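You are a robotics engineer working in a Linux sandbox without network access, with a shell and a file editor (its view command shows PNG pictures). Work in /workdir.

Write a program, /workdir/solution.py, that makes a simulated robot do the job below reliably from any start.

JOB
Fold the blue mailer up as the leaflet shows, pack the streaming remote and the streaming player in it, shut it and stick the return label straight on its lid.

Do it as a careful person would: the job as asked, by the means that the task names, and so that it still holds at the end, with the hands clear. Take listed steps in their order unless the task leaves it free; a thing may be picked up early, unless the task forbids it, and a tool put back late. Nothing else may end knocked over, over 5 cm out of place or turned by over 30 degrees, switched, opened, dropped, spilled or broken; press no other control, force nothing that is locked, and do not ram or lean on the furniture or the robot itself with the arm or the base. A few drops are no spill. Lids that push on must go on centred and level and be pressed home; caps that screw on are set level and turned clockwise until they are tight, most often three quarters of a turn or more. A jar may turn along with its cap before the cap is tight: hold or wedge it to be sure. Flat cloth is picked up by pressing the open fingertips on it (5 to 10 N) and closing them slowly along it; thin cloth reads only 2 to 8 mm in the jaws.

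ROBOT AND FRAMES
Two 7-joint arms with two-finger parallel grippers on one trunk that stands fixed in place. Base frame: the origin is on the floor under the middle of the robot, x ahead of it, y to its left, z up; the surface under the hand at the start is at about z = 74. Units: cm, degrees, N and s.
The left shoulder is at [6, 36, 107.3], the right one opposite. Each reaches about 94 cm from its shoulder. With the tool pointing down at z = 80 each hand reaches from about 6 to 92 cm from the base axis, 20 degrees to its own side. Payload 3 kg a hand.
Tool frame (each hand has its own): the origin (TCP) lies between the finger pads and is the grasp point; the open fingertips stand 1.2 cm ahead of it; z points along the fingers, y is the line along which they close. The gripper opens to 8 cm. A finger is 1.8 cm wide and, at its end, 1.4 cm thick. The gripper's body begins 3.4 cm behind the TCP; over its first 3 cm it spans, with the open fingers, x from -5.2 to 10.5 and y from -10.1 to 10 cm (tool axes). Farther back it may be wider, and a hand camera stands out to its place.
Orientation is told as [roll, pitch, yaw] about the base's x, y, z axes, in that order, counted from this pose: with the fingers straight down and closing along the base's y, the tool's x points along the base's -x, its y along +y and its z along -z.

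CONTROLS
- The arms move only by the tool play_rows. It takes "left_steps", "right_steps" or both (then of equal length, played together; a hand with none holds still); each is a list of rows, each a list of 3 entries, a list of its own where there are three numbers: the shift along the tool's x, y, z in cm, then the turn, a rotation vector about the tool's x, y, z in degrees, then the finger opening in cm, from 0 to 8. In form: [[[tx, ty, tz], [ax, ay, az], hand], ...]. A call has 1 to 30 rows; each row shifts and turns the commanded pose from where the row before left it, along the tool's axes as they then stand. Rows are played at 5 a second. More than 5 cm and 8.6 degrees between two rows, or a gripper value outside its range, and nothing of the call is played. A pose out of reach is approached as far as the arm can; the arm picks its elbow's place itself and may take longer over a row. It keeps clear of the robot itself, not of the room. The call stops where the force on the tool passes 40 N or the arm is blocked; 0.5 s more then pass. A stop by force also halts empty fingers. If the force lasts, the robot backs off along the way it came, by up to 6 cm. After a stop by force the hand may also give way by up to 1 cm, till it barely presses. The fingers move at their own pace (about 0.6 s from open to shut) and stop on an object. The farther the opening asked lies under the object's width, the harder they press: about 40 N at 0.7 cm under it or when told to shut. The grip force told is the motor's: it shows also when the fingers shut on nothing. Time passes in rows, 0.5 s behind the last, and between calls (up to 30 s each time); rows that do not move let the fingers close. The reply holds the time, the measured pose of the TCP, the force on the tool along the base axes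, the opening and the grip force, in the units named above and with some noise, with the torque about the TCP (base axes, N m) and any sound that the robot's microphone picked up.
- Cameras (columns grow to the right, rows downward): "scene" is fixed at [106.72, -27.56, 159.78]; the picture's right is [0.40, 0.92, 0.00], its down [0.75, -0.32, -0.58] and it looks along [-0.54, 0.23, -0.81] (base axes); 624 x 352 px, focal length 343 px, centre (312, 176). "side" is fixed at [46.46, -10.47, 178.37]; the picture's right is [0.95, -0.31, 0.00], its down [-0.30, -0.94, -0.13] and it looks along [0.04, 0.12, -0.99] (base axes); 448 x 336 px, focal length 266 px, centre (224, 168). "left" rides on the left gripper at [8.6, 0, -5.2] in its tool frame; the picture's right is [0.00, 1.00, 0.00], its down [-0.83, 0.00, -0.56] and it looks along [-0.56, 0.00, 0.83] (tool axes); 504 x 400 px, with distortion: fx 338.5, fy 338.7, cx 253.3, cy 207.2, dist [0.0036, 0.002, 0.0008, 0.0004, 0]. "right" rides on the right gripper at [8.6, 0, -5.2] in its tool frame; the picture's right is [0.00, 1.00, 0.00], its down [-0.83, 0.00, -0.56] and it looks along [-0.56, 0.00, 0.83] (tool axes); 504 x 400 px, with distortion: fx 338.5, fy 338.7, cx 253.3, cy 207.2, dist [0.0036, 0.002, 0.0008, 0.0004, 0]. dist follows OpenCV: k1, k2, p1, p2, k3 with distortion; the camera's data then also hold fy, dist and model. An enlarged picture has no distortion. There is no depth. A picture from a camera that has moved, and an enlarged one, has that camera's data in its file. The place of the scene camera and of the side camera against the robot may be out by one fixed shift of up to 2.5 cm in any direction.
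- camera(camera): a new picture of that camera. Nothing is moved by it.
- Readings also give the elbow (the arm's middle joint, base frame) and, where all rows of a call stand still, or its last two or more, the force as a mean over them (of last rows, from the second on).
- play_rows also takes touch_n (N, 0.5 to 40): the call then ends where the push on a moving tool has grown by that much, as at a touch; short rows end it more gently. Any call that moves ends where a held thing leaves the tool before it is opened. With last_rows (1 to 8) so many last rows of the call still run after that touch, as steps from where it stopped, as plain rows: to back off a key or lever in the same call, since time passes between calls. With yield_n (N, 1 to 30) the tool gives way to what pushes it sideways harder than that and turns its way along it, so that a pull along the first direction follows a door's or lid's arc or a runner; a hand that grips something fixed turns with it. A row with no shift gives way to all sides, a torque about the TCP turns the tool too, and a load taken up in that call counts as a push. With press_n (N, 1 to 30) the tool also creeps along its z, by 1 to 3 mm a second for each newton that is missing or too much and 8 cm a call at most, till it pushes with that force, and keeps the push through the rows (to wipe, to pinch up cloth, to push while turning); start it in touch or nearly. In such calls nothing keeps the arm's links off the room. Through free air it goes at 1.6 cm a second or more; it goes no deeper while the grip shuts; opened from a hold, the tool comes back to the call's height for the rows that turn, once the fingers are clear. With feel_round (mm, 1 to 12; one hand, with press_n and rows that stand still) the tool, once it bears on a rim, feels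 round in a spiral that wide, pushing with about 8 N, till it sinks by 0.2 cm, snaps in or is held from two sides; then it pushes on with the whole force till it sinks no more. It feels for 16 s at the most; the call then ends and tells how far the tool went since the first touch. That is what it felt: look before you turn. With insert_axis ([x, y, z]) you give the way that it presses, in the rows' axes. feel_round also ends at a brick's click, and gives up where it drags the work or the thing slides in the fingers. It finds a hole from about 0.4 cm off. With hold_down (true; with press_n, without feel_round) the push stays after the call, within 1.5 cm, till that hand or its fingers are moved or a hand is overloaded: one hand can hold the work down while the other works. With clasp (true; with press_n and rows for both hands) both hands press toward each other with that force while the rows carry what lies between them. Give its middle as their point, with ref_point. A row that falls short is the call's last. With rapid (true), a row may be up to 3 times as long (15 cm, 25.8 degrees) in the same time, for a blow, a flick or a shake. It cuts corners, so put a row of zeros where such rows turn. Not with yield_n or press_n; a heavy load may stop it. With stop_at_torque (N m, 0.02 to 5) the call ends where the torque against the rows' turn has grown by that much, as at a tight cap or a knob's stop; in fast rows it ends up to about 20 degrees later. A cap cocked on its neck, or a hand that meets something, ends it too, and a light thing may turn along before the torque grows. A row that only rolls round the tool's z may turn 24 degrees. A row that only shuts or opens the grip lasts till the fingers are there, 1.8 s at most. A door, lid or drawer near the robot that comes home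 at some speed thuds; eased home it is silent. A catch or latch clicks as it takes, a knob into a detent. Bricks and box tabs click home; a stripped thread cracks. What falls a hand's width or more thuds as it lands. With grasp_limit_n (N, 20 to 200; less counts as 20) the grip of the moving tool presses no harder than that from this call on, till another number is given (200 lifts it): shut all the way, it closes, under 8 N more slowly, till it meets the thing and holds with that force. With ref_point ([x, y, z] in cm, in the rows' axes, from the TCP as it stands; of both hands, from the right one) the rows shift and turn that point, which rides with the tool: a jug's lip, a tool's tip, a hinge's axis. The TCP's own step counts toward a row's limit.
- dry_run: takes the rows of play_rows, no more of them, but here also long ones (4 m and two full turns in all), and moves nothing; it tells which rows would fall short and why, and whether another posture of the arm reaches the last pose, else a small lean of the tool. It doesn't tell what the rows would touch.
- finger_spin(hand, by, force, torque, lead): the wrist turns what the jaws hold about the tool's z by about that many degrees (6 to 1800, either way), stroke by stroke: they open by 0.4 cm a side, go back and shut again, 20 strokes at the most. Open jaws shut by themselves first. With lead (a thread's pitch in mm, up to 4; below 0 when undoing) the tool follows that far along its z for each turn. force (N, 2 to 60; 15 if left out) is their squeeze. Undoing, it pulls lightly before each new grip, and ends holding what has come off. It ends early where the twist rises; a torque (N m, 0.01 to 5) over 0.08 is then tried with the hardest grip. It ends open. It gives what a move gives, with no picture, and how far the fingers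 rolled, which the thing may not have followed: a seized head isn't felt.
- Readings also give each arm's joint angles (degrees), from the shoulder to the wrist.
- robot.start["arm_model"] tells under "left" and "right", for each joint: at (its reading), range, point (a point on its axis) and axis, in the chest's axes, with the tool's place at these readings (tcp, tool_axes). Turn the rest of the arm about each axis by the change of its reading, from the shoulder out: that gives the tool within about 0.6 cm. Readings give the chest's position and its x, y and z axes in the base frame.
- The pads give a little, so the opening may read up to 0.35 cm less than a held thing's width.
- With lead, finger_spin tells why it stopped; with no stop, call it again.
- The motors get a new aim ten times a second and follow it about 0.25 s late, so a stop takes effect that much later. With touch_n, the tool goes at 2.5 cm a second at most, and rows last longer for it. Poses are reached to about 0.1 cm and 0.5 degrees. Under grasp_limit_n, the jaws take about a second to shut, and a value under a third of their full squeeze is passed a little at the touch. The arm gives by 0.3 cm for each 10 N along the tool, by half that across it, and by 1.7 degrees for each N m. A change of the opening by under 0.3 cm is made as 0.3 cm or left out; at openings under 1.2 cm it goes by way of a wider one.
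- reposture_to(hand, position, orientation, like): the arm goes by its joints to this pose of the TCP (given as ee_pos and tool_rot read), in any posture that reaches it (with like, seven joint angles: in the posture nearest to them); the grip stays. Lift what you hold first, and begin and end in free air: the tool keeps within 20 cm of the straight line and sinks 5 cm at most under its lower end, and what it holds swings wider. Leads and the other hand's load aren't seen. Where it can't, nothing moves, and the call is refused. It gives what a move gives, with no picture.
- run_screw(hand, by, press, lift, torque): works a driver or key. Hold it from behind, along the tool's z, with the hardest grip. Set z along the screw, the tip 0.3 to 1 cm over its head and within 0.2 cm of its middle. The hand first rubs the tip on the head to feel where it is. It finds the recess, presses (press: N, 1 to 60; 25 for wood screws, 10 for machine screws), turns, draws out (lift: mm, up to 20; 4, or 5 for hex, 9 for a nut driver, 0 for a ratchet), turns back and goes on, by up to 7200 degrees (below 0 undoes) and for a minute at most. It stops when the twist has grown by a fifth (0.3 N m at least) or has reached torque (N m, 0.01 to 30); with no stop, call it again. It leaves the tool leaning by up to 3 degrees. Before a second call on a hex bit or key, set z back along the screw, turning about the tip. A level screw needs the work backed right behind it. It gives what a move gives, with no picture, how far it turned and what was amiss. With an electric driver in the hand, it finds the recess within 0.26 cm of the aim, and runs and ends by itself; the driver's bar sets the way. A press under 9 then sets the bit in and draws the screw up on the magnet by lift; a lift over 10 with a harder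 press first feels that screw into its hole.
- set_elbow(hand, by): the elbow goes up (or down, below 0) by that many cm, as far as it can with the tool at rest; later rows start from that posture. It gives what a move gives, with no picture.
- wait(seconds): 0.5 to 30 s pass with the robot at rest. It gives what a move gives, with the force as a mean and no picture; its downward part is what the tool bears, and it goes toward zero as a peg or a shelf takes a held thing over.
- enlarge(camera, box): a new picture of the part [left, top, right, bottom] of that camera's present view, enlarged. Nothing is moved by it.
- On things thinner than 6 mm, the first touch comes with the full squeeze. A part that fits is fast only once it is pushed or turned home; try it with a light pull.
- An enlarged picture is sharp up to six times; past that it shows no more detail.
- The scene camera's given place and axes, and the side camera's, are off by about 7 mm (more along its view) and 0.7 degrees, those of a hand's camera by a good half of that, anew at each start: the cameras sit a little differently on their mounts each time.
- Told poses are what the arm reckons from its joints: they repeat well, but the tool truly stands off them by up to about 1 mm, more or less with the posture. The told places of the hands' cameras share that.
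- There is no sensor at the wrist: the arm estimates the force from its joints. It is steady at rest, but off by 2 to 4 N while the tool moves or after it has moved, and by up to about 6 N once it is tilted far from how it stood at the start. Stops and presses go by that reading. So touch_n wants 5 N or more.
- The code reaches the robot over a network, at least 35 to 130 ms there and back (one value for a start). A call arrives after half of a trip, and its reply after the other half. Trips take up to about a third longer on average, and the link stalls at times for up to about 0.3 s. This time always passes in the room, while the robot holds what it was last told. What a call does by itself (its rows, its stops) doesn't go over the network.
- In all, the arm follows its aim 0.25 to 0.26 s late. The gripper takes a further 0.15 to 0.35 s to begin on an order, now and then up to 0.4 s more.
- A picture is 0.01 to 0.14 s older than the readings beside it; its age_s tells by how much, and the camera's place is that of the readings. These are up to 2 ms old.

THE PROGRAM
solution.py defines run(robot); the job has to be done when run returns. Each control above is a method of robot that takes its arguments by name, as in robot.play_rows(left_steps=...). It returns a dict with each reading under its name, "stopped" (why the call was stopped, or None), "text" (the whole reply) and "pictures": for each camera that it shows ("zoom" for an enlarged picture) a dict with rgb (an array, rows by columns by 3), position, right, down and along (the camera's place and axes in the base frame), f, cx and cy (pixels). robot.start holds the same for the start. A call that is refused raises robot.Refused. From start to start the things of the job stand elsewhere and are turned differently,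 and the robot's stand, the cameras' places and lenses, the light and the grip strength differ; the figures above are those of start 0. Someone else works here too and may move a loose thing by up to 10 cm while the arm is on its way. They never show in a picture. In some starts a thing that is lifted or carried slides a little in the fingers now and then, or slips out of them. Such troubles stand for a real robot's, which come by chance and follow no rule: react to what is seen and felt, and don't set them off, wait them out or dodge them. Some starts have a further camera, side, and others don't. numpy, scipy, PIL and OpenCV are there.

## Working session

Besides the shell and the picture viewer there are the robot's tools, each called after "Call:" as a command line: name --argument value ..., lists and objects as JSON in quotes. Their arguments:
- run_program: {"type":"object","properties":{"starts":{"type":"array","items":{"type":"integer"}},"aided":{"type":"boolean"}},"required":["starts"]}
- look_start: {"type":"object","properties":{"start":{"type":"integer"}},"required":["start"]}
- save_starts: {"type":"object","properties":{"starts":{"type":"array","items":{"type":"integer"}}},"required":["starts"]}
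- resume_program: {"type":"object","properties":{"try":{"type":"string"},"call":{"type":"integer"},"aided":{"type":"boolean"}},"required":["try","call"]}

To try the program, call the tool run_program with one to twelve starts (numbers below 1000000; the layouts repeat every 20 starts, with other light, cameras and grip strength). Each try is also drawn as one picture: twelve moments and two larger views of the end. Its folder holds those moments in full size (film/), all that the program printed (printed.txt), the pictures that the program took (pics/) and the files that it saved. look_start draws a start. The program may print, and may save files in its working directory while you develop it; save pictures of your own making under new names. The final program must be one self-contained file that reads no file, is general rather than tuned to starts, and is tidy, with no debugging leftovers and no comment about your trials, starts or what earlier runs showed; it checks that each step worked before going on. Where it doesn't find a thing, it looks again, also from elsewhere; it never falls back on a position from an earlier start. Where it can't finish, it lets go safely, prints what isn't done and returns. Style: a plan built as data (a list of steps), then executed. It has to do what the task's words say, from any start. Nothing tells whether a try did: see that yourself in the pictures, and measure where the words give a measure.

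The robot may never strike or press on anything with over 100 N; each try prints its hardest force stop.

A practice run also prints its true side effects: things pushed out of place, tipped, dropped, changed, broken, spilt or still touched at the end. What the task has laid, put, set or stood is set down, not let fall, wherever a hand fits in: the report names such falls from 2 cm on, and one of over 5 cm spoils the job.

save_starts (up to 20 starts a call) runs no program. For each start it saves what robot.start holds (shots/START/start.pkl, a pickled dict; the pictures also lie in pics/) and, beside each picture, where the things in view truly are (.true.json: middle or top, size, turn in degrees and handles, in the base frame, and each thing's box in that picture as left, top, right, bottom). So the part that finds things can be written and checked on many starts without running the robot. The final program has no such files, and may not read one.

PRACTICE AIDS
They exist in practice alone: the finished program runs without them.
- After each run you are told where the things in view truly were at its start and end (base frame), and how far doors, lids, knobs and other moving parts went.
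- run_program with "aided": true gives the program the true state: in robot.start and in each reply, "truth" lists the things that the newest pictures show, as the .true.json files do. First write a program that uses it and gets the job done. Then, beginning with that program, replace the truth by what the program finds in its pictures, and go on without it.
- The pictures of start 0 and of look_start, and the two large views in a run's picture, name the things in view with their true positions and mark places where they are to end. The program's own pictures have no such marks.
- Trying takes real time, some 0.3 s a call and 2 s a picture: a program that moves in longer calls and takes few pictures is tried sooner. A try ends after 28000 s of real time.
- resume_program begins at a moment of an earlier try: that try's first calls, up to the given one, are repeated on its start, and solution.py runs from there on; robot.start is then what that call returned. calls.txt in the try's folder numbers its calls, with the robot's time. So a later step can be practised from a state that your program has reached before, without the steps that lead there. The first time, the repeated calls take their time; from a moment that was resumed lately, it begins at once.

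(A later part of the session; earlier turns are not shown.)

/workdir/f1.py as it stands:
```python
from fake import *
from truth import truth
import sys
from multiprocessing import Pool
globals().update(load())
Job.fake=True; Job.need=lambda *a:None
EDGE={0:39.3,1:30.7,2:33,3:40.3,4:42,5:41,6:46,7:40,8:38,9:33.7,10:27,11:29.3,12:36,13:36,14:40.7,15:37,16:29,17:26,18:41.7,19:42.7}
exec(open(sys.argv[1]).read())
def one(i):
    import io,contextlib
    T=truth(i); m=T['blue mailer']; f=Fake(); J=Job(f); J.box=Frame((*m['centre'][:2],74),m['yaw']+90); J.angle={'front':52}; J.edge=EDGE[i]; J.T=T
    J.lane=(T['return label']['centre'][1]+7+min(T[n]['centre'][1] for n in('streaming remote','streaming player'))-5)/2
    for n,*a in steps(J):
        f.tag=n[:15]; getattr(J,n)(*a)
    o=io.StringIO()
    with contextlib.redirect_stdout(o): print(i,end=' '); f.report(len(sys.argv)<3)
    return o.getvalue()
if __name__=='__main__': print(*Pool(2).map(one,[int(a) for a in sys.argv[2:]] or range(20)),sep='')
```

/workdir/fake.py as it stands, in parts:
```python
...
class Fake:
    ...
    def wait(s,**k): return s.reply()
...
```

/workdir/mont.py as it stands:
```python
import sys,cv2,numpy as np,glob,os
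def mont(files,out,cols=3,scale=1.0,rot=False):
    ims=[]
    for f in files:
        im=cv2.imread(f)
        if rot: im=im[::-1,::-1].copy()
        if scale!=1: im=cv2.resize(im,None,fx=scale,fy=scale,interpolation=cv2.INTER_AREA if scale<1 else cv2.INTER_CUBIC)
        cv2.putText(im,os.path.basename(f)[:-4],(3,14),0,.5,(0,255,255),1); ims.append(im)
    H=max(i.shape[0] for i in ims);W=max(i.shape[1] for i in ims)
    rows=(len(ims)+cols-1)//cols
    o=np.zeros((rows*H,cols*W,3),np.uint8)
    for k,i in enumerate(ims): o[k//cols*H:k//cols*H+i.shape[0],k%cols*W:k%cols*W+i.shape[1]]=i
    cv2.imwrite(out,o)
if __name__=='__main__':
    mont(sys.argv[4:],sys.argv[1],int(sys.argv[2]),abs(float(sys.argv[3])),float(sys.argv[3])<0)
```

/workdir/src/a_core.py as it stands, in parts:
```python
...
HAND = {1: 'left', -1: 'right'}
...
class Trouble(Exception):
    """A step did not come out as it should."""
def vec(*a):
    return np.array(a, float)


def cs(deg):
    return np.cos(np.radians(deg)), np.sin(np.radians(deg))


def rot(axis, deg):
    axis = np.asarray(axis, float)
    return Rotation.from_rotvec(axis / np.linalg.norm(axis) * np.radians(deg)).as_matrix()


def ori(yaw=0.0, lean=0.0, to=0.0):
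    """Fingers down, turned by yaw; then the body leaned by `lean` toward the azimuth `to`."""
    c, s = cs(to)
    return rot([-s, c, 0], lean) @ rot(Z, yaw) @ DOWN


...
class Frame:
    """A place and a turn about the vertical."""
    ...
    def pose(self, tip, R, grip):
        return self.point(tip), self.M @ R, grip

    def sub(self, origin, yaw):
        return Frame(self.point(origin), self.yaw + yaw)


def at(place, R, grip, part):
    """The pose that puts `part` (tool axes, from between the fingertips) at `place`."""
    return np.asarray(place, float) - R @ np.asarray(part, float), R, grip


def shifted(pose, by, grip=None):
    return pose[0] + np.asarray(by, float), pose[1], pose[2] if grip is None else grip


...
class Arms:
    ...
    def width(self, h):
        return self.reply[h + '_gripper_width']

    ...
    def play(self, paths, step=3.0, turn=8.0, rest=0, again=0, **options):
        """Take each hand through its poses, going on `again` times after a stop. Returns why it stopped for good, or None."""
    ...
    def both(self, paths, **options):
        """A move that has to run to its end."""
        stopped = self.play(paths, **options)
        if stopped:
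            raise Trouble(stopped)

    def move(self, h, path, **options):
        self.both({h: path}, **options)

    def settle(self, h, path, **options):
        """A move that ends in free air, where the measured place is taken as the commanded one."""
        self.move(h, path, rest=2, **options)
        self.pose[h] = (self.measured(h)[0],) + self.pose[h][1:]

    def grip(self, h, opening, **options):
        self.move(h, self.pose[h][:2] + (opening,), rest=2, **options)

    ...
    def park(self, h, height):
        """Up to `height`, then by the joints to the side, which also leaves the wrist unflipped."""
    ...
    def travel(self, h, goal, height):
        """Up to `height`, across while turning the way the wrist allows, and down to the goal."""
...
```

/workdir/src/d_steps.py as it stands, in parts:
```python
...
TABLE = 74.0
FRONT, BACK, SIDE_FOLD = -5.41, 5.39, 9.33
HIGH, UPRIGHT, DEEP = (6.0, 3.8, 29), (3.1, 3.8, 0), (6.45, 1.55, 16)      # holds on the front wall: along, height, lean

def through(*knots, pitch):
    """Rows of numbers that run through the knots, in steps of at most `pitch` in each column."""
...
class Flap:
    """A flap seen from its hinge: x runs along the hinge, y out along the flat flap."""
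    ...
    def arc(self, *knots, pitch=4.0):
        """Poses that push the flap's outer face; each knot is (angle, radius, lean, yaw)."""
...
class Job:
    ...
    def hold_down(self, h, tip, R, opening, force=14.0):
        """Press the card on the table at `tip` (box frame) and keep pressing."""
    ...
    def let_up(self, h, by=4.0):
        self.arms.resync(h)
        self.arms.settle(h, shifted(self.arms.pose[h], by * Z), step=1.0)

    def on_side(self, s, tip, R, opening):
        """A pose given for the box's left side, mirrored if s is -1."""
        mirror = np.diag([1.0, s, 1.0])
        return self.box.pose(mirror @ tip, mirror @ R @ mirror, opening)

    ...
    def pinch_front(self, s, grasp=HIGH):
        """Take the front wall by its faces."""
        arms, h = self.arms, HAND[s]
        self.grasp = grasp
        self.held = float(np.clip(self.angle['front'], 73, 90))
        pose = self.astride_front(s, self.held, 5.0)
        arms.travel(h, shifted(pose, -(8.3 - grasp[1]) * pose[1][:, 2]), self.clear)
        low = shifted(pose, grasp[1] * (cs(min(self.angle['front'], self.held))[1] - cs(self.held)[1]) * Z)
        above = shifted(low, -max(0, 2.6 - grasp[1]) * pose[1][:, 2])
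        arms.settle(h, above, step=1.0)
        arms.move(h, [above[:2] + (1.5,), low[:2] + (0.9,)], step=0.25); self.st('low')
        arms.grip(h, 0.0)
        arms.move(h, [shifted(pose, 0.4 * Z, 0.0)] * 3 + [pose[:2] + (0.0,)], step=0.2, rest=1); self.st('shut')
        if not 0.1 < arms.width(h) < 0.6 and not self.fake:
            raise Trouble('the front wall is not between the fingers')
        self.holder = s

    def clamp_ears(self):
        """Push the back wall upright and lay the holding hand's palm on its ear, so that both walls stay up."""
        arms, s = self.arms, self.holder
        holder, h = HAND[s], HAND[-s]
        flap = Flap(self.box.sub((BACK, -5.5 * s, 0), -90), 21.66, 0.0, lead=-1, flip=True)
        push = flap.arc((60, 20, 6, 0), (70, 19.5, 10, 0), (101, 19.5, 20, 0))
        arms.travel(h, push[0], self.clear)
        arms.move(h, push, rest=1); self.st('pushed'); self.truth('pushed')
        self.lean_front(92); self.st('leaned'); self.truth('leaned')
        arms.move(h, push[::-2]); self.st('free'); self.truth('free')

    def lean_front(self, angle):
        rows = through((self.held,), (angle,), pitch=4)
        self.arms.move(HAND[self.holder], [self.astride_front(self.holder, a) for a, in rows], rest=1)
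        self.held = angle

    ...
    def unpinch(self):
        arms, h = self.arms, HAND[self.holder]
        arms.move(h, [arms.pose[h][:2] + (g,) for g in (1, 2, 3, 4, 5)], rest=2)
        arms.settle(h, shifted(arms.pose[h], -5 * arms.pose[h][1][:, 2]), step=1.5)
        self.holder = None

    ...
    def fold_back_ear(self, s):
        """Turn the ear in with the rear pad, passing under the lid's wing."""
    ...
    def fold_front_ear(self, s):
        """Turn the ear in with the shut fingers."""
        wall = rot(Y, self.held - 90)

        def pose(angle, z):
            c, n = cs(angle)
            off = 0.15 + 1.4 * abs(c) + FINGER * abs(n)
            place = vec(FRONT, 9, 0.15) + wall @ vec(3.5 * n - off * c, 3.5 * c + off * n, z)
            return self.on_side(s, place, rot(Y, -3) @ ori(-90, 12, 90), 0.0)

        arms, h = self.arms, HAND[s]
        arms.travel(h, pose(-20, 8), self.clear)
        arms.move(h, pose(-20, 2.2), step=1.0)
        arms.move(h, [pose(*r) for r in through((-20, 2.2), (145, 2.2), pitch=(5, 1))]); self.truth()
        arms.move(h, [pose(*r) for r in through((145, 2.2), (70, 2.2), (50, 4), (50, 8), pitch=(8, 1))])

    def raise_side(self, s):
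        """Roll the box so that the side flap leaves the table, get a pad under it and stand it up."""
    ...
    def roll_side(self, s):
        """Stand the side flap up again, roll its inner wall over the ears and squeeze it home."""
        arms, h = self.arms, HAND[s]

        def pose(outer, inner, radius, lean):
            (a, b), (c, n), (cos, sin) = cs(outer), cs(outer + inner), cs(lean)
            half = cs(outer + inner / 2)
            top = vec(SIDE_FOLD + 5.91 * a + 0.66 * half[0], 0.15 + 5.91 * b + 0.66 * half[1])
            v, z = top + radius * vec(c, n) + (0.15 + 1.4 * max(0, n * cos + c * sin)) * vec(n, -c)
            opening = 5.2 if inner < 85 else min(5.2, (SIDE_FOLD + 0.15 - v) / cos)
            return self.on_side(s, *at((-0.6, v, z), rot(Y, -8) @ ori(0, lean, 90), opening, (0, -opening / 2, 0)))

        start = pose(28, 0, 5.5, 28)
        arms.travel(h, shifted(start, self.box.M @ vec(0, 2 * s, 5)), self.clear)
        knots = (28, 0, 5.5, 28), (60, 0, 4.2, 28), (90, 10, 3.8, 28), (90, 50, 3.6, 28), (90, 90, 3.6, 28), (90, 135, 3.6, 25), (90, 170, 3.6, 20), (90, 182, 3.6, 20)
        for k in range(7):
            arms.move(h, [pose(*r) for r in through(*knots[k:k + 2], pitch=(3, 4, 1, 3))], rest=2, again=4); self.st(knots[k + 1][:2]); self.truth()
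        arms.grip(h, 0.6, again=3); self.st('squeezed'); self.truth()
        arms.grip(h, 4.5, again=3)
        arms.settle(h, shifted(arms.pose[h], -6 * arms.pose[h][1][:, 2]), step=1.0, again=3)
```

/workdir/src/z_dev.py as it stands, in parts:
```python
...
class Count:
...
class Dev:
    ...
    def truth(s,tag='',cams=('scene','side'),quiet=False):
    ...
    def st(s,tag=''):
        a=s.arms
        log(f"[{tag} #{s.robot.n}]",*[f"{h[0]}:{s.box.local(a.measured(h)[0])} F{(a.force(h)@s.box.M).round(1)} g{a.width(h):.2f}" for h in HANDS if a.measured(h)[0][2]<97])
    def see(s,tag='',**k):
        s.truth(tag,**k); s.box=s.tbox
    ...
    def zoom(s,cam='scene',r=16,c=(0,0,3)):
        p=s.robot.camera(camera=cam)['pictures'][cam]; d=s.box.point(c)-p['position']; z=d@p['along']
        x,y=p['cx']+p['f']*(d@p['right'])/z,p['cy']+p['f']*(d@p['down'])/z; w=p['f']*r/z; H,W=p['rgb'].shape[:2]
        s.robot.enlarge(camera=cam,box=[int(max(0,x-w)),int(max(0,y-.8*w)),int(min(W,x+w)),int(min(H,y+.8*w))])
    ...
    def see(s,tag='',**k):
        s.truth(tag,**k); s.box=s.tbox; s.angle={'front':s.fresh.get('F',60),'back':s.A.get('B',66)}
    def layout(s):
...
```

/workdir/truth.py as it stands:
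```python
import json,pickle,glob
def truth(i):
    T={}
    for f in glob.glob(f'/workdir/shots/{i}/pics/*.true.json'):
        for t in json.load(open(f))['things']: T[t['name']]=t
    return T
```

Call:
resume_program --try "049_start12" --call 128 --aided true

```text
start 12: the program crashed; ended at 354 s after 76 calls; force stops 0; side effects: rp box front is still touched; rp box right back ear is still touched; picture: runs/051_start12/film.png
truly, at the start (base frame, cm): blue mailer middle [55.3, -5.3, 74.1], turned -87.0 degrees; streaming remote middle [47.3, 25.4, 74.8], turned -68.0 degrees; blue mailer inside top [55.7, -5.3, 74.3], turned -87.0 degrees; streaming player middle [65.1, 24.0, 74.8], turned -109.0 degrees; return label middle [59.4, -44.0, 81.5], turned -78.0 degrees; blue mailer right inner wall middle [56.2, -24.1, 74.1], turned to 0.0 degrees (shut 90.0, open 0.0); blue mailer right wall top middle [56.1, -20.9, 74.1], turned to 0.0 degrees (shut 90.0, open 0.0); blue mailer right outer wall middle [55.9, -17.6, 74.1], turned to -0.0 degrees (shut 90.0, open 0.0); blue mailer right front ear middle [47.7, -17.1, 74.1], turned to -0.0 degrees (shut 90.0, open 0.0); blue mailer right back ear middle [64.1, -16.3, 74.1], turned to 0.0 degrees (shut 90.0, open 0.0); label feeder middle [63.4, -43.1, 77.7], turned -78.0 degrees; blue mailer front wall middle [47.0, -5.8, 74.1], turned to 0.0 degrees (shut 90.0, open 0.0); blue mailer right lid wing middle [72.4, -14.8, 74.1], turned to 0.0 degrees (shut 90.0, open 0.0); blue mailer left inner wall middle [54.3, 13.5, 74.1], turned to 0.0 degrees (shut 90.0, open 0.0); blue mailer back wall middle [63.6, -4.9, 74.1], turned to -0.0 degrees (shut 90.0, open 0.0); blue mailer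 left wall top middle [54.5, 10.2, 74.1], turned to 0.0 degrees (shut 90.0, open 0.0)
truly, at the end (base frame, cm): blue mailer middle [55.9, -7.3, 74.2], turned -93.0 degrees; streaming remote middle [47.3, 25.4, 74.8], turned -68.0 degrees; blue mailer inside top [56.3, -7.3, 74.4], turned -93.0 degrees; streaming player middle [65.1, 24.0, 74.8], turned -109.0 degrees; return label middle [59.4, -44.0, 81.5], turned -78.0 degrees; blue mailer right front ear middle [52.4, -16.8, 76.9], turned to 74.8 degrees (shut 90.0, open 0.0); blue mailer front wall middle [50.6, -7.1, 77.1], turned to 90.3 degrees (shut 90.0, open 0.0); blue mailer right outer wall middle [55.4, -19.6, 74.2], turned to 0.8 degrees (shut 90.0, open 0.0); blue mailer right back ear middle [58.9, -16.7, 77.2], turned to 84.8 degrees (shut 90.0, open 0.0); blue mailer right wall top middle [55.2, -22.9, 74.2], turned to 0.1 degrees (shut 90.0, open 0.0); blue mailer tuck flap middle [61.4, -7.7, 93.1], turned to 1.5 degrees (shut 90.0, open 0.0); blue mailer left lid wing middle [62.3, 2.7, 85.4], turned to 0.0 degrees (shut 90.0, open 0.0); blue mailer back wall middle [61.7, -7.6, 77.2], turned to 83.7 degrees (shut 90.0, open 0.0); blue mailer lid middle [61.8, -7.7, 85.3], turned to 8.5 degrees (shut 90.0, open 0.0); blue mailer right inner wall middle [55.1, -26.1, 74.2], turned to 0.0 degrees (shut 90.0, open 0.0); blue mailer right lid wing middle [61.4, -18.0, 85.3], turned to -1.5 degrees (shut 90.0, open 0.0)
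truly, parts that move: blue mailer right inner wall turns from 90 (shut) to 0 (open) degrees: 0 at the start, 0 to 0 on the way, 0 at the end; blue mailer right wall top turns from 90 (shut) to 0 (open) degrees: 0 at the start, 0 to 0.1 on the way, 0.1 at the end; blue mailer right outer wall turns from 90 (shut) to 0 (open) degrees: -0 at the start, -0 to 6.2 on the way, 0.8 at the end; blue mailer right front ear turns from 90 (shut) to 0 (open) degrees: -0 at the start, -0 to 79.7 on the way, 74.8 at the end; blue mailer right back ear turns from 90 (shut) to 0 (open) degrees: 0 at the start, 0 to 85 on the way, 84.8 at the end; blue mailer front wall turns from 90 (shut) to 0 (open) degrees: 0 at the start, 0 to 90.3 on the way, 90.3 at the end; blue mailer right lid wing turns from 90 (shut) to 0 (open) degrees: 0 at the start, -1.5 to 0 on the way, -1.5 at the end; blue mailer left inner wall turns from 90 (shut) to 0 (open) degrees: 0 at the start, 0 to 4.9 on the way, 1.3 at the end
Traceback (most recent call last):
  File "solution.py", line 557, in run
    J.clamp_ears(); J.zoom(r=12); J.zoom('side',r=12); J.need('B',85)
                                                       ~~~~~~^^^^^^^^
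  File "solution.py", line 540, in need
    assert lo<=s.A[n]<=hi,(n,s.A[n])
           ^^^^^^^^^^^^^^
AssertionError: ('B', 83.7)
```

```bash
cd /workdir && ./lg 250; ls runs/051_start12/pics | grep zoom.png | tail -5
```

```text
/workdir/runs/051_start12
  <start #2> B=63 F=79 RBE=85 RFE=80 lid=7 | box [54.6  -6.46] -0.2 z 74.2 tilt 0
    q@3 l [  24   32   21  124   97    5 -149] [ 26  24 130]
    q@4 l [  22   22   21  133   88    8 -139] [ 22  26 134]
    swing@6 l [-11 -24   0 144   0  61 -11] 
  <free #9> RBE=85 RFE=80 | box [55.41 -6.59] -2.0 z 74.1 tilt 0
    q@10 r [  37   15   -8  143  112   19 -170] [ 19 -27 136]
    q@11 r [  39   24   -8  137  119   21 -176] [ 23 -24 133]
    q@12 r [  39   24   -8  137  119   21 -176] [ 22 -24 133]
[low #12] r:[-6.56 -5.98  3.49] F[ 1.7  3.4 -1.3] g0.84
    q@13 r [  38   24   -8  137  119   21 -176] [ 22 -24 133]
    q@14 r [  38   23   -8  137  119   20 -176] [ 22 -25 133]
[shut #14] r:[-6.53 -5.99  3.86] F[ 1.   2.6 -0.5] g0.31
    q@15 r [  33   23   -4  137  101   21 -158] [ 23 -25 133]
  <pinched #17> B=65 F=78 RBE=85 RFE=80 lid=7 | box [55.3  -6.74] -1.8 z 74.3 tilt 2
[at #19] l:[ 3.51 13.09  0.71] F[0.1 1.2 4.8] g8.01 r:[-5.99 -5.79  3.96] F[ 0.8  0.3 -2. ] g0.31
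[170 #21] l:[4.74 4.34 3.03] F[ 0.1 -0.9  0.9] g1.69 r:[-5.97 -5.77  3.97] F[ 2.2  2.2 -1.5] g0.31
  < #23> B=62 F=78 LBE=166 RBE=85 RFE=80 lid=7 | box [55.4  -6.86] -2.5 z 74.3 tilt 1
  < #31> B=63 F=79 LBE=86 LFE=143 RBE=85 RFE=80 | box [55.38 -6.86] -2.3 z 74.3 tilt 1
    q@33 r [  36   23   -5  137  119   20 -177] [ 23 -25 133]
    q@34 r [  32   22   -6  140  119   28 -179] [ 23 -26 134]
[rolled #34] l:[-5.18 12.59  8.26] F[-0.1 -0.1  0.8] g0.00 r:[-6.53 -6.4   4.23] F[ 1.1  3.1 -0.7] g0.31
  <rolled #36> F=71 LBE=86 LFE=74 RBE=85 RFE=80 RO=6 | box [55.15 -7.05] -2.1 z 75.3 tilt 6
    q@38 l [ 53  31 -35 126  83  53 -48] [ 23  21 131]
    q@39 l [ 52  34 -32 123  87  51 -49] [ 24  20 129]
[under #39] l:[-0.31 15.83  4.75] F[ 2.9 -2.8  1.4] g8.01 r:[-6.52 -6.43  4.22] F[ 2.2  3.2 -0.3] g0.31
    q@40 r [  35   23   -5  137  119   20 -177] [ 23 -25 133]
[level #40] l:[-0.31 15.83  4.74] F[ 2.5 -2.8  0.4] g8.01 r:[-6.49 -5.96  3.88] F[ 1.   1.4 -0.7] g0.31
  <level #42> F=71 LBE=86 LFE=74 LI=5 LO=13 LT=6 RBE=85 RFE=80 | box [55.2  -6.94] -1.8 z 74.3 tilt 2
  < #45> F=71 LBE=101 LFE=106 LI=4 LO=95 LT=6 RBE=85 RFE=80 | box [55.2  -6.99] -1.9 z 74.3 tilt 2
    q@47 r [  36   23   -5  137  119   20 -177] [ 22 -25 133]
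    q@48 r [  34   13   -5  144  111   19 -171] [ 19 -28 136]
  <free #50> F=60 LBE=86 LFE=74 LO=46 RBE=85 RFE=80 | box [55.4  -6.89] -0.7 z 74.1 tilt 0
    q@52 r [  26   16   10  141  103    1 -160] [ 20 -27 135]
    q@53 r [  34   28    1  131  120    3 -176] [ 24 -24 132]
    q@54 r [  35   29   -1  130  122    4 -178] [ 25 -23 131]
[low #54] l:[-0.02 18.7  10.79] F[ 0.8 -1.4  0.8] g7.02 r:[-5.88 -6.55  1.54] F[ 0.1  2.  -1.1] g0.90
    q@55 r [  36   29   -1  130  122    4 -178] [ 24 -23 131]
    q@56 r [  36   29   -1  130  122    4 -177] [ 24 -23 131]
[shut #56] l:[-0.03 18.71 10.79] F[ 0.8 -1.2  0.9] g7.02 r:[-5.9  -6.54  1.78] F[0.6 1.  1.5] g0.48
[deep #56] l:[-0.03 18.71 10.79] F[ 0.8 -1.2  0.9] g7.02 r:[-5.9  -6.54  1.78] F[0.6 1.  1.5] g0.48
  < #58> F=65 LBE=86 LFE=74 LO=46 RBE=85 RFE=75 | box [55.93 -7.19] -2.8 z 74.4 tilt 1
    q@59 r [  19   30   16  132   95   -2 -152] [ 26 -26 131]
[pushed #64] l:[ 2.7   5.56 18.97] F[ 1.9 -1.   1. ] g0.00 r:[-5.82 -6.55  1.85] F[-0.8  1.3  3.9] g0.44
  <pushed #66> B=92 F=72 RBE=85 RFE=75 lid=13 | box [56.22 -7.5 ] -4.0 z 74.4 tilt 1
[leaned #67] l:[ 2.81  5.6  19.08] F[ 5.2 -1.2  2.3] g0.00 r:[-5.33 -6.55  1.96] F[-1.2  1.3  3.8] g0.31
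  <leaned #69> B=88 F=89 RBE=85 RFE=75 lid=16 tuck=10 | box [55.9  -7.24] -1.7 z 74.2 tilt 0
[free #70] l:[15.33  5.6  17.57] F[1.1 0.6 0.3] g0.00 r:[-5.3  -6.55  1.99] F[0.3 1.8 4.5] g0.29
  <free #72> B=84 F=90 RBE=85 RFE=75 lid=8 | box [55.94 -7.32] -2.7 z 74.2 tilt 0
228_zoom.png
241_zoom.png
243_zoom.png
```

```bash
cd /workdir && cat > src/y_dbg.py <<'E'


def run(robot):
    robot=Count(robot)
    J=type('J',(Job,Dev),{})(robot); arms=J.arms
    J.see('start'); J.edge=36; J.clear=TABLE+26; J.holder=-1; J.held=92; J.grasp=DEEP;  arms.pose['right']=arms.pose['right'][:2]+(0.,)
    arms.move('right', arms.pose['right'], rest=8, press_n=22, hold_down=True); J.st('pressed'); J.truth()
    J.roll_side(1); J.park('left'); J.see('rolled'); J.zoom(); J.zoom('side')
E
./mk y_dbg.py; tail -1 runs/051_start12/calls.txt; python3 mont.py v/a.png 3 1 runs/051_start12/pics/{228,241,243}_zoom.png
```

```text
204 354.1 s enlarge
```

Call:
resume_program --try "051_start12" --call 200 --aided true

```text
start 12: the program ran to its end; ended at 398 s after 42 calls; force stops 0; side effects: rp box front is still touched; picture: runs/052_start12/film.png
truly, at the start (base frame, cm): blue mailer middle [55.3, -5.3, 74.1], turned -87.0 degrees; streaming remote middle [47.3, 25.4, 74.8], turned -68.0 degrees; blue mailer inside top [55.7, -5.3, 74.3], turned -87.0 degrees; streaming player middle [65.1, 24.0, 74.8], turned -109.0 degrees; return label middle [59.4, -44.0, 81.5], turned -78.0 degrees; blue mailer right inner wall middle [56.2, -24.1, 74.1], turned to 0.0 degrees (shut 90.0, open 0.0); blue mailer right wall top middle [56.1, -20.9, 74.1], turned to 0.0 degrees (shut 90.0, open 0.0); blue mailer right outer wall middle [55.9, -17.6, 74.1], turned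 to -0.0 degrees (shut 90.0, open 0.0); blue mailer right front ear middle [47.7, -17.1, 74.1], turned to -0.0 degrees (shut 90.0, open 0.0); blue mailer right back ear middle [64.1, -16.3, 74.1], turned to 0.0 degrees (shut 90.0, open 0.0); label feeder middle [63.4, -43.1, 77.7], turned -78.0 degrees; blue mailer front wall middle [47.0, -5.8, 74.1], turned to 0.0 degrees (shut 90.0, open 0.0); blue mailer right lid wing middle [72.4, -14.8, 74.1], turned to 0.0 degrees (shut 90.0, open 0.0); blue mailer left inner wall middle [54.3, 13.5, 74.1], turned to 0.0 degrees (shut 90.0, open 0.0); blue mailer back wall middle [63.6, -4.9, 74.1], turned to -0.0 degrees (shut 90.0, open 0.0); blue mailer left wall top middle [54.5, 10.2, 74.1], turned to 0.0 degrees (shut 90.0, open 0.0)
truly, at the end (base frame, cm): blue mailer middle [56.0, -7.3, 74.2], turned -93.0 degrees; streaming remote middle [47.3, 25.4, 74.8], turned -68.0 degrees; blue mailer inside top [56.4, -7.3, 74.3], turned -93.0 degrees; streaming player middle [65.1, 24.0, 74.8], turned -109.0 degrees; return label middle [59.4, -44.0, 81.5], turned -78.0 degrees; blue mailer right front ear middle [52.5, -16.7, 76.9], turned to 74.8 degrees (shut 90.0, open 0.0); blue mailer front wall middle [50.7, -7.0, 77.1], turned to 91.2 degrees (shut 90.0, open 0.0); blue mailer right outer wall middle [55.4, -19.6, 74.2], turned to 0.8 degrees (shut 90.0, open 0.0); blue mailer right back ear middle [59.3, -16.8, 77.4], turned to 80.5 degrees (shut 90.0, open 0.0); blue mailer right wall top middle [55.3, -22.9, 74.2], turned to 0.1 degrees (shut 90.0, open 0.0); blue mailer back wall middle [62.1, -7.6, 77.1], turned to 77.7 degrees (shut 90.0, open 0.0); blue mailer right inner wall middle [55.1, -26.1, 74.3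], turned to 0.0 degrees (shut 90.0, open 0.0); blue mailer right lid wing middle [62.6, -18.0, 85.2], turned to -1.4 degrees (shut 90.0, open 0.0); blue mailer left front ear middle [53.5, 1.9, 76.9], turned to 87.3 degrees (shut 90.0, open 0.0); blue mailer lid middle [63.1, -7.7, 85.2], turned to 8.2 degrees (shut 90.0, open 0.0); blue mailer left back ear middle [60.2, 1.7, 77.4], turned to 85.5 degrees (shut 90.0, open 0.0)
truly, parts that move: blue mailer right inner wall turns from 90 (shut) to 0 (open) degrees: 0 at the start, 0 to 0 on the way, 0 at the end; blue mailer right wall top turns from 90 (shut) to 0 (open) degrees: 0 at the start, 0 to 0.1 on the way, 0.1 at the end; blue mailer right outer wall turns from 90 (shut) to 0 (open) degrees: -0 at the start, -0 to 6.2 on the way, 0.8 at the end; blue mailer right front ear turns from 90 (shut) to 0 (open) degrees: -0 at the start, -0 to 79.7 on the way, 74.8 at the end; blue mailer right back ear turns from 90 (shut) to 0 (open) degrees: 0 at the start, 0 to 85 on the way, 80.5 at the end; blue mailer front wall turns from 90 (shut) to 0 (open) degrees: 0 at the start, 0 to 91.4 on the way, 91.2 at the end; blue mailer right lid wing turns from 90 (shut) to 0 (open) degrees: 0 at the start, -1.5 to 0 on the way, -1.4 at the end; blue mailer left inner wall turns from 90 (shut) to 0 (open) degrees: 0 at the start, 0 to 103.6 on the way, 56.3 at the end
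```

```bash
cd /workdir && ./lg 250; ls runs/052_start12/pics | grep zoom.png | tail -2
```

```text
/workdir/runs/052_start12
  <start #2> B=84 F=90 RBE=85 RFE=75 lid=8 | box [55.94 -7.32] -2.7 z 74.2 tilt 0
[pressed #3] l:[15.29  5.6  17.69] F[-0.   0.9  1.1] g0.00 r:[-5.26 -6.37  1.94] F[-1.3 -1.5 20.5] g0.29
  < #5> B=82 F=91 RBE=84 RFE=75 lid=8 | box [56.01 -7.3 ] -3.1 z 74.1 tilt 0
    q@7 l [ 59  28 -43 130  82  43 -52] [ 21  22 132]
    q@8 l [ 62  31 -39 127  85  40 -48] [ 21  19 131]
[(60, 0) #8] l:[-0.36 18.38  7.51] F[ 2.  -1.1  0.7] g5.17 r:[-5.23 -6.29  1.94] F[-0.8 -1.8 21.3] g0.29
  < #10> F=91 LBE=86 LFE=88 LO=60 RBE=83 RFE=75 | box [56.03 -7.21] -2.7 z 74.2 tilt 0
    q@11 l [ 67  30 -38 124  82  37 -40] [ 19  18 131]
[(90, 10) #11] l:[-0.37 12.18  9.47] F[ 1.7 -0.7  1.6] g5.17 r:[-5.22 -6.27  1.94] F[-1.2 -1.  21.4] g0.29
  < #13> F=91 LBE=90 LFE=90 LI=5 LO=90 LT=6 RBE=83 RFE=75 | box [56.05 -7.19] -2.8 z 74.2 tilt 0
    q@14 l [ 67  34 -35 120  84  36 -38] [ 19  16 130]
[(90, 50) #14] l:[-0.34  8.91  8.17] F[2.2 0.7 1.5] g5.15 r:[-5.19 -6.25  1.94] F[-1.8 -2.1 24.4] g0.29
  < #16> F=91 LBE=91 LFE=90 LI=13 LO=90 LT=36 RBE=82 RFE=75 | box [56.1 -7.2] -3.1 z 74.2 tilt 0
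    q@17 l [ 67  38 -34 118  88  36 -40] [ 20  15 128]
[(90, 90) #17] l:[-0.32  7.47  5.7 ] F[2.2 1.3 3.7] g4.82 r:[-5.19 -6.24  1.94] F[ 0.3 -0.6 21.9] g0.29
  < #19> F=91 LBE=97 LFE=90 LI=16 LO=90 LT=70 RBE=82 RFE=75 | box [56.08 -7.19] -2.8 z 74.2 tilt 0
    q@20 l [ 67  40 -33 117  88  34 -38] [ 20  14 127]
[(90, 135) #20] l:[-0.26  7.79  4.2 ] F[0.7 6.  6.9] g3.92 r:[-5.19 -6.24  1.94] F[ 0.5 -0.4 22.6] g0.29
  < #22> B=79 F=91 LBE=97 LFE=90 LI=47 LO=90 LT=71 RBE=82 RFE=75 | box [56.1 -7.2] -3.1 z 74.2 tilt 0
    q@23 l [ 67  40 -33 117  87  34 -38] [ 20  14 127]
[(90, 170) #23] l:[-0.07  8.34  4.03] F[ 4.2 13.2  1.8] g2.13 r:[-5.18 -6.43  1.97] F[-1.4 -5.1 20.6] g0.29
  < #25> F=91 LBE=94 LFE=90 LI=89 LO=90 LT=66 RBE=82 RFE=75 | box [56.13 -7.4 ] -3.4 z 74.3 tilt 1
    q@26 l [ 67  40 -33 117  88  34 -39] [ 20  14 127]
[(90, 182) #26] l:[-0.16  8.45  3.9 ] F[3.5 9.8 1.5] g1.94 r:[-5.2  -6.47  1.94] F[-1.4 -5.2 20.8] g0.29
  < #28> F=91 LBE=91 LFE=90 LI=101 LO=90 LT=65 RBE=81 RFE=75 | box [56.1  -7.42] -3.1 z 74.2 tilt 0
    q@29 l [ 67  40 -33 117  88  34 -39] [ 20  14 127]
[squeezed #29] l:[-0.15  8.46  3.9 ] F[4.  9.9 1.4] g1.89 r:[-5.2  -6.49  1.94] F[-1.5 -5.7 20.8] g0.29
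  < #31> F=91 LBE=90 LFE=90 LI=104 LO=90 LT=66 RBE=81 RFE=75 | box [56.1  -7.47] -3.0 z 74.2 tilt 0
    q@32 l [ 67  40 -33 117  88  34 -39] [ 20  14 127]
    q@33 l [ 70  31 -38 124  81  35 -36] [ 18  17 131]
    swing@35 l [-11 -24  -1 144   0  60 -11] 
  <rolled #38> B=78 F=91 LBE=86 LFE=87 RBE=80 RFE=75 lid=8 | box [56.05 -7.3 ] -2.9 z 74.2 tilt 0
285_zoom.png
287_zoom.png
```

```bash
cd /workdir && cat > src/y_dbg.py <<'E'


def run(robot):
    robot=Count(robot)
    J=type('J',(Job,Dev),{})(robot); arms=J.arms
    J.see('start'); J.edge=36; J.clear=TABLE+26; J.holder=1;  arms.pose['left']=arms.pose['left'][:2]+(0.,)
    J.unpinch(); J.see('free')
    J.hold_down('left', (0, 17.5), ori(-90, 20, 90), 7.0, 20); J.see('held')
    flap=Flap(J.box.sub((FRONT,-4,0),90),5.8,0.0)
    arms.travel('right',flap.arc((35,5,0,0),(35,5,0,0))[0],J.clear)
    last=35
    for a in (110,130,140,150,160,170,180):
        r=arms.play({'right':flap.arc((last,5,0,0),(a,5,0,0),pitch=3)},rest=2); J.st(a); J.truth(a); last=a
        if r: break
    J.zoom(r=12)
    arms.move('right',flap.arc((last,5,0,0),(50,5,0,0),pitch=3),rest=2); J.truth('back')
    robot.wait(seconds=20); J.truth('later')
E
./mk y_dbg.py
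```

```text
(no output)
```

Call:
resume_program --try "043_start12" --call 99 --aided true

```text
start 12: the program ran to its end; ended at 234 s after 43 calls; force stops 0; side effects: rp box left inner is still touched; picture: runs/053_start12/film.png
truly, at the start (base frame, cm): blue mailer middle [55.3, -5.3, 74.1], turned -87.0 degrees; streaming remote middle [47.3, 25.4, 74.8], turned -68.0 degrees; blue mailer inside top [55.7, -5.3, 74.3], turned -87.0 degrees; streaming player middle [65.1, 24.0, 74.8], turned -109.0 degrees; return label middle [59.4, -44.0, 81.5], turned -78.0 degrees; blue mailer right inner wall middle [56.2, -24.1, 74.1], turned to 0.0 degrees (shut 90.0, open 0.0); blue mailer right wall top middle [56.1, -20.9, 74.1], turned to 0.0 degrees (shut 90.0, open 0.0); blue mailer right outer wall middle [55.9, -17.6, 74.1], turned to -0.0 degrees (shut 90.0, open 0.0); blue mailer right front ear middle [47.7, -17.1, 74.1], turned to -0.0 degrees (shut 90.0, open 0.0); blue mailer right back ear middle [64.1, -16.3, 74.1], turned to 0.0 degrees (shut 90.0, open 0.0); label feeder middle [63.4, -43.1, 77.7], turned -78.0 degrees; blue mailer front wall middle [47.0, -5.8, 74.1], turned to 0.0 degrees (shut 90.0, open 0.0); blue mailer right lid wing middle [72.4, -14.8, 74.1], turned to 0.0 degrees (shut 90.0, open 0.0); blue mailer left inner wall middle [54.3, 13.5, 74.1], turned to 0.0 degrees (shut 90.0, open 0.0); blue mailer back wall middle [63.6, -4.9, 74.1], turned to -0.0 degrees (shut 90.0, open 0.0); blue mailer left wall top middle [54.5, 10.2, 74.1], turned to 0.0 degrees (shut 90.0, open 0.0)
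truly, at the end (base frame, cm): blue mailer middle [55.0, -6.8, 74.2], turned -89.0 degrees; streaming remote middle [47.3, 25.4, 74.8], turned -68.0 degrees; blue mailer inside top [55.4, -6.8, 74.3], turned -89.0 degrees; streaming player middle [65.1, 24.0, 74.8], turned -109.0 degrees; return label middle [59.4, -44.0, 81.5], turned -78.0 degrees; blue mailer left inner wall middle [54.7, 12.0, 74.1], turned to 0.3 degrees (shut 90.0, open 0.0); blue mailer left wall top middle [54.8, 8.7, 74.1], turned to -0.2 degrees (shut 90.0, open 0.0); blue mailer left outer wall middle [54.8, 5.5, 74.2], turned to -0.0 degrees (shut 90.0, open 0.0); blue mailer front wall middle [49.8, -6.9, 77.1], turned to 94.3 degrees (shut 90.0, open 0.0); blue mailer right front ear middle [48.5, -17.8, 77.1], turned to -39.8 degrees (shut 90.0, open 0.0); blue mailer left back ear middle [61.1, 4.6, 76.8], turned to -1.3 degrees (shut 90.0, open 0.0); blue mailer left front ear middle [48.1, 3.9, 77.1], turned to -39.8 degrees (shut 90.0, open 0.0); blue mailer right outer wall middle [55.2, -19.1, 74.2], turned to 0.1 degrees (shut 90.0, open 0.0); blue mailer left lid wing middle [62.9, 3.6, 85.0], turned to 0.0 degrees (shut 90.0, open 0.0); blue mailer right wall top middle [55.2, -22.4, 74.2], turned to 0.1 degrees (shut 90.0, open 0.0); blue mailer back wall middle [61.3, -6.8, 77.0], turned to 72.8 degrees (shut 90.0, open 0.0)
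truly, parts that move: blue mailer right inner wall turns from 90 (shut) to 0 (open) degrees: 0 at the start, 0 to 0 on the way, 0 at the end; blue mailer right wall top turns from 90 (shut) to 0 (open) degrees: 0 at the start, 0 to 0.1 on the way, 0.1 at the end; blue mailer right outer wall turns from 90 (shut) to 0 (open) degrees: -0 at the start, -0 to 0.1 on the way, 0.1 at the end; blue mailer right front ear turns from 90 (shut) to 0 (open) degrees: -0 at the start, -78.7 to -0 on the way, -39.8 at the end; blue mailer right back ear turns from 90 (shut) to 0 (open) degrees: 0 at the start, -1.3 to 0 on the way, -1.3 at the end; blue mailer front wall turns from 90 (shut) to 0 (open) degrees: 0 at the start, 0 to 163.4 on the way, 94.3 at the end; blue mailer right lid wing turns from 90 (shut) to 0 (open) degrees: 0 at the start, 0 to 0 on the way, 0 at the end; blue mailer left inner wall turns from 90 (shut) to 0 (open) degrees: 0 at the start, 0 to 0.3 on the way, 0.3 at the end
```

```bash
cd /workdir && ./lg 250; ls runs/053_start12/pics | grep zoom.png | tail -1
```

```text
/workdir/runs/053_start12
  <start #2> B=73 F=60 lid=8 | box [54.42 -6.66] -0.4 z 74.2 tilt 0
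  <free #6> B=73 F=60 lid=8 | box [54.41 -6.66] -0.6 z 74.2 tilt 0
  <held #12> B=73 F=60 lid=8 | box [54.5  -6.76] -0.2 z 74.2 tilt 0
[110 #14] l:[ 0.16 17.37  0.6 ] F[-1.1  3.6 19.2] g7.08 r:[-4.78 -3.98  4.96] F[-2.3  1.3  1.5] g0.00
  <110 #16> B=73 F=107 | box [54.7 -6.8] 0.0 z 74.2 tilt 0
[130 #17] l:[ 0.17 17.36  0.6 ] F[-0.9  3.2 19.3] g7.08 r:[-3.22 -3.91  4.11] F[-2.4  2.3  2.5] g0.00
  <130 #19> B=73 F=127 | box [54.7  -6.82] -0.0 z 74.2 tilt 0
[140 #20] l:[ 0.17 17.35  0.6 ] F[-0.6  3.3 19.1] g7.08 r:[-2.62 -4.    3.58] F[-3.5  2.6  4.1] g0.00
  <140 #22> B=73 F=136 LFE=-2 RFE=-2 | box [54.7  -6.82] -0.0 z 74.2 tilt 0
[150 #23] l:[ 0.2  17.32  0.6 ] F[ 0.7  3.7 20.7] g7.06 r:[-2.04 -3.88  3.19] F[-6.2  0.7 10.1] g0.00
  <150 #25> B=73 F=143 LFE=-11 RFE=-11 | box [54.9  -6.84] 0.6 z 74.1 tilt 0
[160 #26] l:[ 0.2  17.31  0.61] F[ 1.6  3.3 19.8] g7.06 r:[-1.7  -3.9   2.76] F[-9.3 -1.3 19.1] g0.00
  <160 #28> B=73 F=148 LFE=-25 RFE=-25 | box [55.   -6.84] 0.6 z 74.1 tilt 0
[170 #29] l:[ 0.2  17.3   0.61] F[ 1.9  3.4 20. ] g7.06 r:[-1.43 -3.88  2.31] F[-11.5  -2.6  27.8] g0.00
  <170 #31> B=73 F=155 LFE=-46 RFE=-46 | box [55.   -6.84] 0.6 z 74.1 tilt 0
[180 #32] l:[ 0.2  17.3   0.61] F[ 2.3  3.3 19.3] g7.04 r:[-1.15 -3.91  1.63] F[-9.5 -3.8 30.2] g0.00
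  <180 #34> B=73 F=163 LFE=-78 RFE=-78 | box [55.02 -6.84] 0.8 z 74.1 tilt 0
  <back #40> B=73 F=94 LFE=-40 RFE=-40 | box [55.   -6.84] 0.6 z 74.2 tilt 0
  <later #43> B=73 F=94 LFE=-40 RFE=-40 | box [55.   -6.84] 0.6 z 74.2 tilt 0
165_zoom.png
```

```bash
cd /workdir && python3 - <<'E'
p='src/d_steps.py'; s=open(p).read()
a=s.index("    def clamp_ears"); b=s.index("    def lean_front")
s=s[:a]+'''    def astride_tuck(self, s, back, lid, tuck, opening=0.0):
        """The hand on the tuck flap's edge, with the three creases below it at these angles."""
        u, z = vec(BACK, 0.15) + vec(5.91, 10.47, 3.0) @ np.transpose(cs(np.cumsum([back, lid, tuck])))
        return self.on_side(s, vec(u, 5.0, z), rot(Y, 90 - back - lid - tuck) @ ori(-90), opening)

    def pinch_tuck(self, s):
        arms, h = self.arms, HAND[s]
        self.chain = self.angle['back'], self.angle['lid'], 0.0
        pose = self.astride_tuck(s, *self.chain, 8.0)
        arms.travel(h, shifted(pose, -4 * pose[1][:, 2]), self.clear)
        arms.settle(h, pose, step=1.0)
        arms.move(h, [pose[:2] + (g,) for g in (7, 6, 5, 4, 3, 2, 1.2)])
        arms.grip(h, 0.0)
        if not 0.1 < arms.width(h) < 0.6 and not self.fake:
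            raise Trouble('the tuck flap is not between the fingers')
        self.holder = s

    def bend_lid(self, *chain, n=12):
        """The holding hand's poses that bring the three creases to these angles."""
        rows, self.chain = np.linspace(self.chain, chain, n + 1)[1:], chain
        return [self.astride_tuck(self.holder, *r) for r in rows]

    def crease_front(self):
        arms = self.arms
        flap = Flap(self.box.sub((FRONT, -4, 0), 90), 5.8, 0.0)
        push = flap.arc((35, 5, 0, 0), (186, 5, 0, 0), pitch=3)
        arms.travel('right', push[0], self.clear)
        arms.play({'right': push}, rest=2); self.st('creased'); self.truth('creased')
        arms.move('right', push[-4:8:-2])

'''+s[b:]
s=s.replace("HIGH, UPRIGHT, DEEP = (6.0, 3.8, 29), (3.1, 3.8, 0), (6.45, 1.55, 16)","HIGH, UPRIGHT = (6.0, 3.8, 29), (3.1, 3.8, 0)")
s=s.replace("np.clip(self.angle['front'], 73, 90)","np.clip(self.angle['front'], 73, 86)")
s=s.replace("""        above = shifted(low, -max(0, 2.6 - grasp[1]) * pose[1][:, 2])
        arms.settle(h, above, step=1.0)
        arms.move(h, [above[:2] + (1.5,), low[:2] + (0.9,)], step=0.25); self.st('low')
""","""        arms.settle(h, low, step=1.0)
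        arms.move(h, [low[:2] + (g,) for g in (4, 3, 2, 1.2)])
""")
s=s.replace("""        arms.travel(h, pose(-20, 8), self.clear)
        arms.move(h, pose(-20, 2.2), step=1.0)
        arms.move(h, [pose(*r) for r in through((-20, 2.2), (145, 2.2), pitch=(5, 1))]); self.truth()""","""        arms.travel(h, pose(-75, 8), self.clear)
        arms.move(h, pose(-75, 2.2), step=1.0)
        arms.move(h, [pose(*r) for r in through((-75, 2.2), (145, 2.2), pitch=(5, 1))]); self.truth()""")
s=s.replace("rot(Y, -3) @ ori(-90, 12, 90), 0.0)","ori(-90, 8, 90), 0.0)")
a=s.index("        start = pose(28, 0, 5.5, 28)")
s=s[:a]+'''        def sweep(*knots):
            return [pose(*r) for r in through(*knots, pitch=(3, 4, 1, 3))]

        start = pose(28, 0, 5.5, 28)
        arms.travel(h, shifted(start, self.box.M @ vec(0, 2 * s, 5)), self.clear)
        arms.move(h, sweep((28, 0, 5.5, 28), (60, 0, 4.2, 28), (90, 10, 3.8, 28)), rest=2, again=4); self.st('up'); self.truth()
        arms.move(h, sweep((90, 10, 3.8, 28), (90, 70, 3.6, 28)), rest=2, again=4); self.st(70); self.truth()
        over = sweep((90, 70, 3.6, 28), (90, 100, 3.6, 25))
        arms.both({h: over, HAND[-s]: self.bend_lid(93, 16, 7, n=len(over))}, step=0.6, rest=2, again=4); self.st(100); self.truth(); self.zoom(r=14)
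        arms.move(h, sweep((90, 100, 3.6, 25), (90, 135, 3.6, 15)), rest=2, again=4); self.st(135); self.truth()
        arms.move(h, sweep((90, 135, 3.6, 15), (90, 170, 3.6, 5), (90, 182, 3.6, 5)), rest=2, again=4); self.st(182); self.truth()
        arms.grip(h, 0.6, again=3); self.st('squeezed'); self.truth()
        arms.grip(h, 4.5, again=3)
        arms.settle(h, shifted(arms.pose[h], -6 * arms.pose[h][1][:, 2]), step=1.0, again=3)
'''
s=s.replace("at((-0.6, v, z), rot(Y, -8)","at((-1.6, v, z), rot(Y, -8)")
open(p,'w').write(s)
p='/workdir/src/z_dev.py'; s=open(p).read()
s=s.replace("'back':s.A.get('B',66)}","'back':s.A.get('B',66),'lid':s.A.get('lid',8)}")
open(p,'w').write(s)
E
cat > s2.py <<'E'
import os
def steps(J):
    J.box=Frame((float(os.environ.get('X',54)),J.lane,74),0); J.angle={'front':90,'back':66,'lid':8}; J.clear=100
    return [('hold_down','left', (0, 17.5), ori(-90, 20, 90), 7.0, 20),('crease_front',),('park','right'),('pinch_front',1),('fold_back_ear',-1),('fold_front_ear',-1),('raise_side',-1),('park','right'),('unpinch',),('park','left'),('pinch_front',-1),('fold_back_ear',1),('fold_front_ear',1),('raise_side',1),('unpinch',),('pinch_tuck',-1),('roll_side',1),('park','left'),('park','right'),('pinch_tuck',1),('roll_side',-1)]
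E
./f3 s2.py;  python3 f1.py s2.py 12
cat > src/y_run.py <<'E'


def run(robot):
    robot=Count(robot)
    J=type('J',(Job,Dev),{})(robot); arms=J.arms
    J.see('start'); J.edge=36; J.clear=TABLE+26
    J.park('right'); J.let_up('left'); J.see('free')
    J.pinch_front(1); J.see('pinched'); J.fold_back_ear(-1); J.fold_front_ear(-1); J.park('right'); J.unpinch(); J.park('left'); J.see('free')
    J.pinch_front(-1); J.see('pinched'); J.fold_back_ear(1); J.fold_front_ear(1); J.lean_front(80); J.raise_side(1); J.lean_front(90); J.park('left')
    J.unpinch(); J.see('free'); J.pinch_tuck(-1); J.see('tuck'); J.zoom()
    J.roll_side(1); J.park('left'); J.see('rolled'); J.zoom(); J.zoom('side')
E
./mk; tail -1 runs/053_start12/calls.txt
```

```text
park | gap -0.7 hand1/box n 20 | err []
fold_front_ear | gap 3.7 hand2/bulge n 15 | err []
roll_side | gap -1.9 box/bulge n 20 | err []
pinch_tuck | gap 16.7 hand1/hand2 n 0 | err [('2', 0.4, 'r4'), ('6', 2.1, 'r4'), ('8', 1.0, 'l4'), ('11', 0.6, 'l4')]
raise_side | gap 4.5 knob/bulge n 0 | err []
12   hold_down        gap 40.0 box/hand1    err 0.0 margin  28 l4 own  24 low  3.4 cam
  crease_front     gap  8.1 box/hand1    err 0.0 margin  24 r4 own  22 low  4.3 hand2
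!!park             gap -0.7 hand1/box    err 0.0 margin  28 r4 own  22 low 13.0 hand2
  pinch_front      gap 31.6 box/hand2    err 0.0 margin  25 r4 own  23 low  4.8 cam
  fold_back_ear    gap  4.7 box/hand1    err 0.0 margin  30 l4 own  24 low  2.4 cam
!!fold_front_ear   gap  3.7 hand2/bulge  err 0.0 margin  21 r4 own  20 low  6.5 hand2
  raise_side       gap  4.7 knob/bulge   err 0.0 margin  25 l6 own  24 low  1.8 hand2
  unpinch          gap 15.5 hand1/bulge  err 0.0 margin  29 r4 own  24 low  4.8 cam
  pinch_tuck       gap 16.7 hand1/hand2  err 0.0 margin  25 r4 own  23 low 12.7 cam
!!roll_side        gap -0.7 box/bulge    err 0.0 margin  28 r4 own  22 low  3.4 hand2

142 233.9 s camera
```

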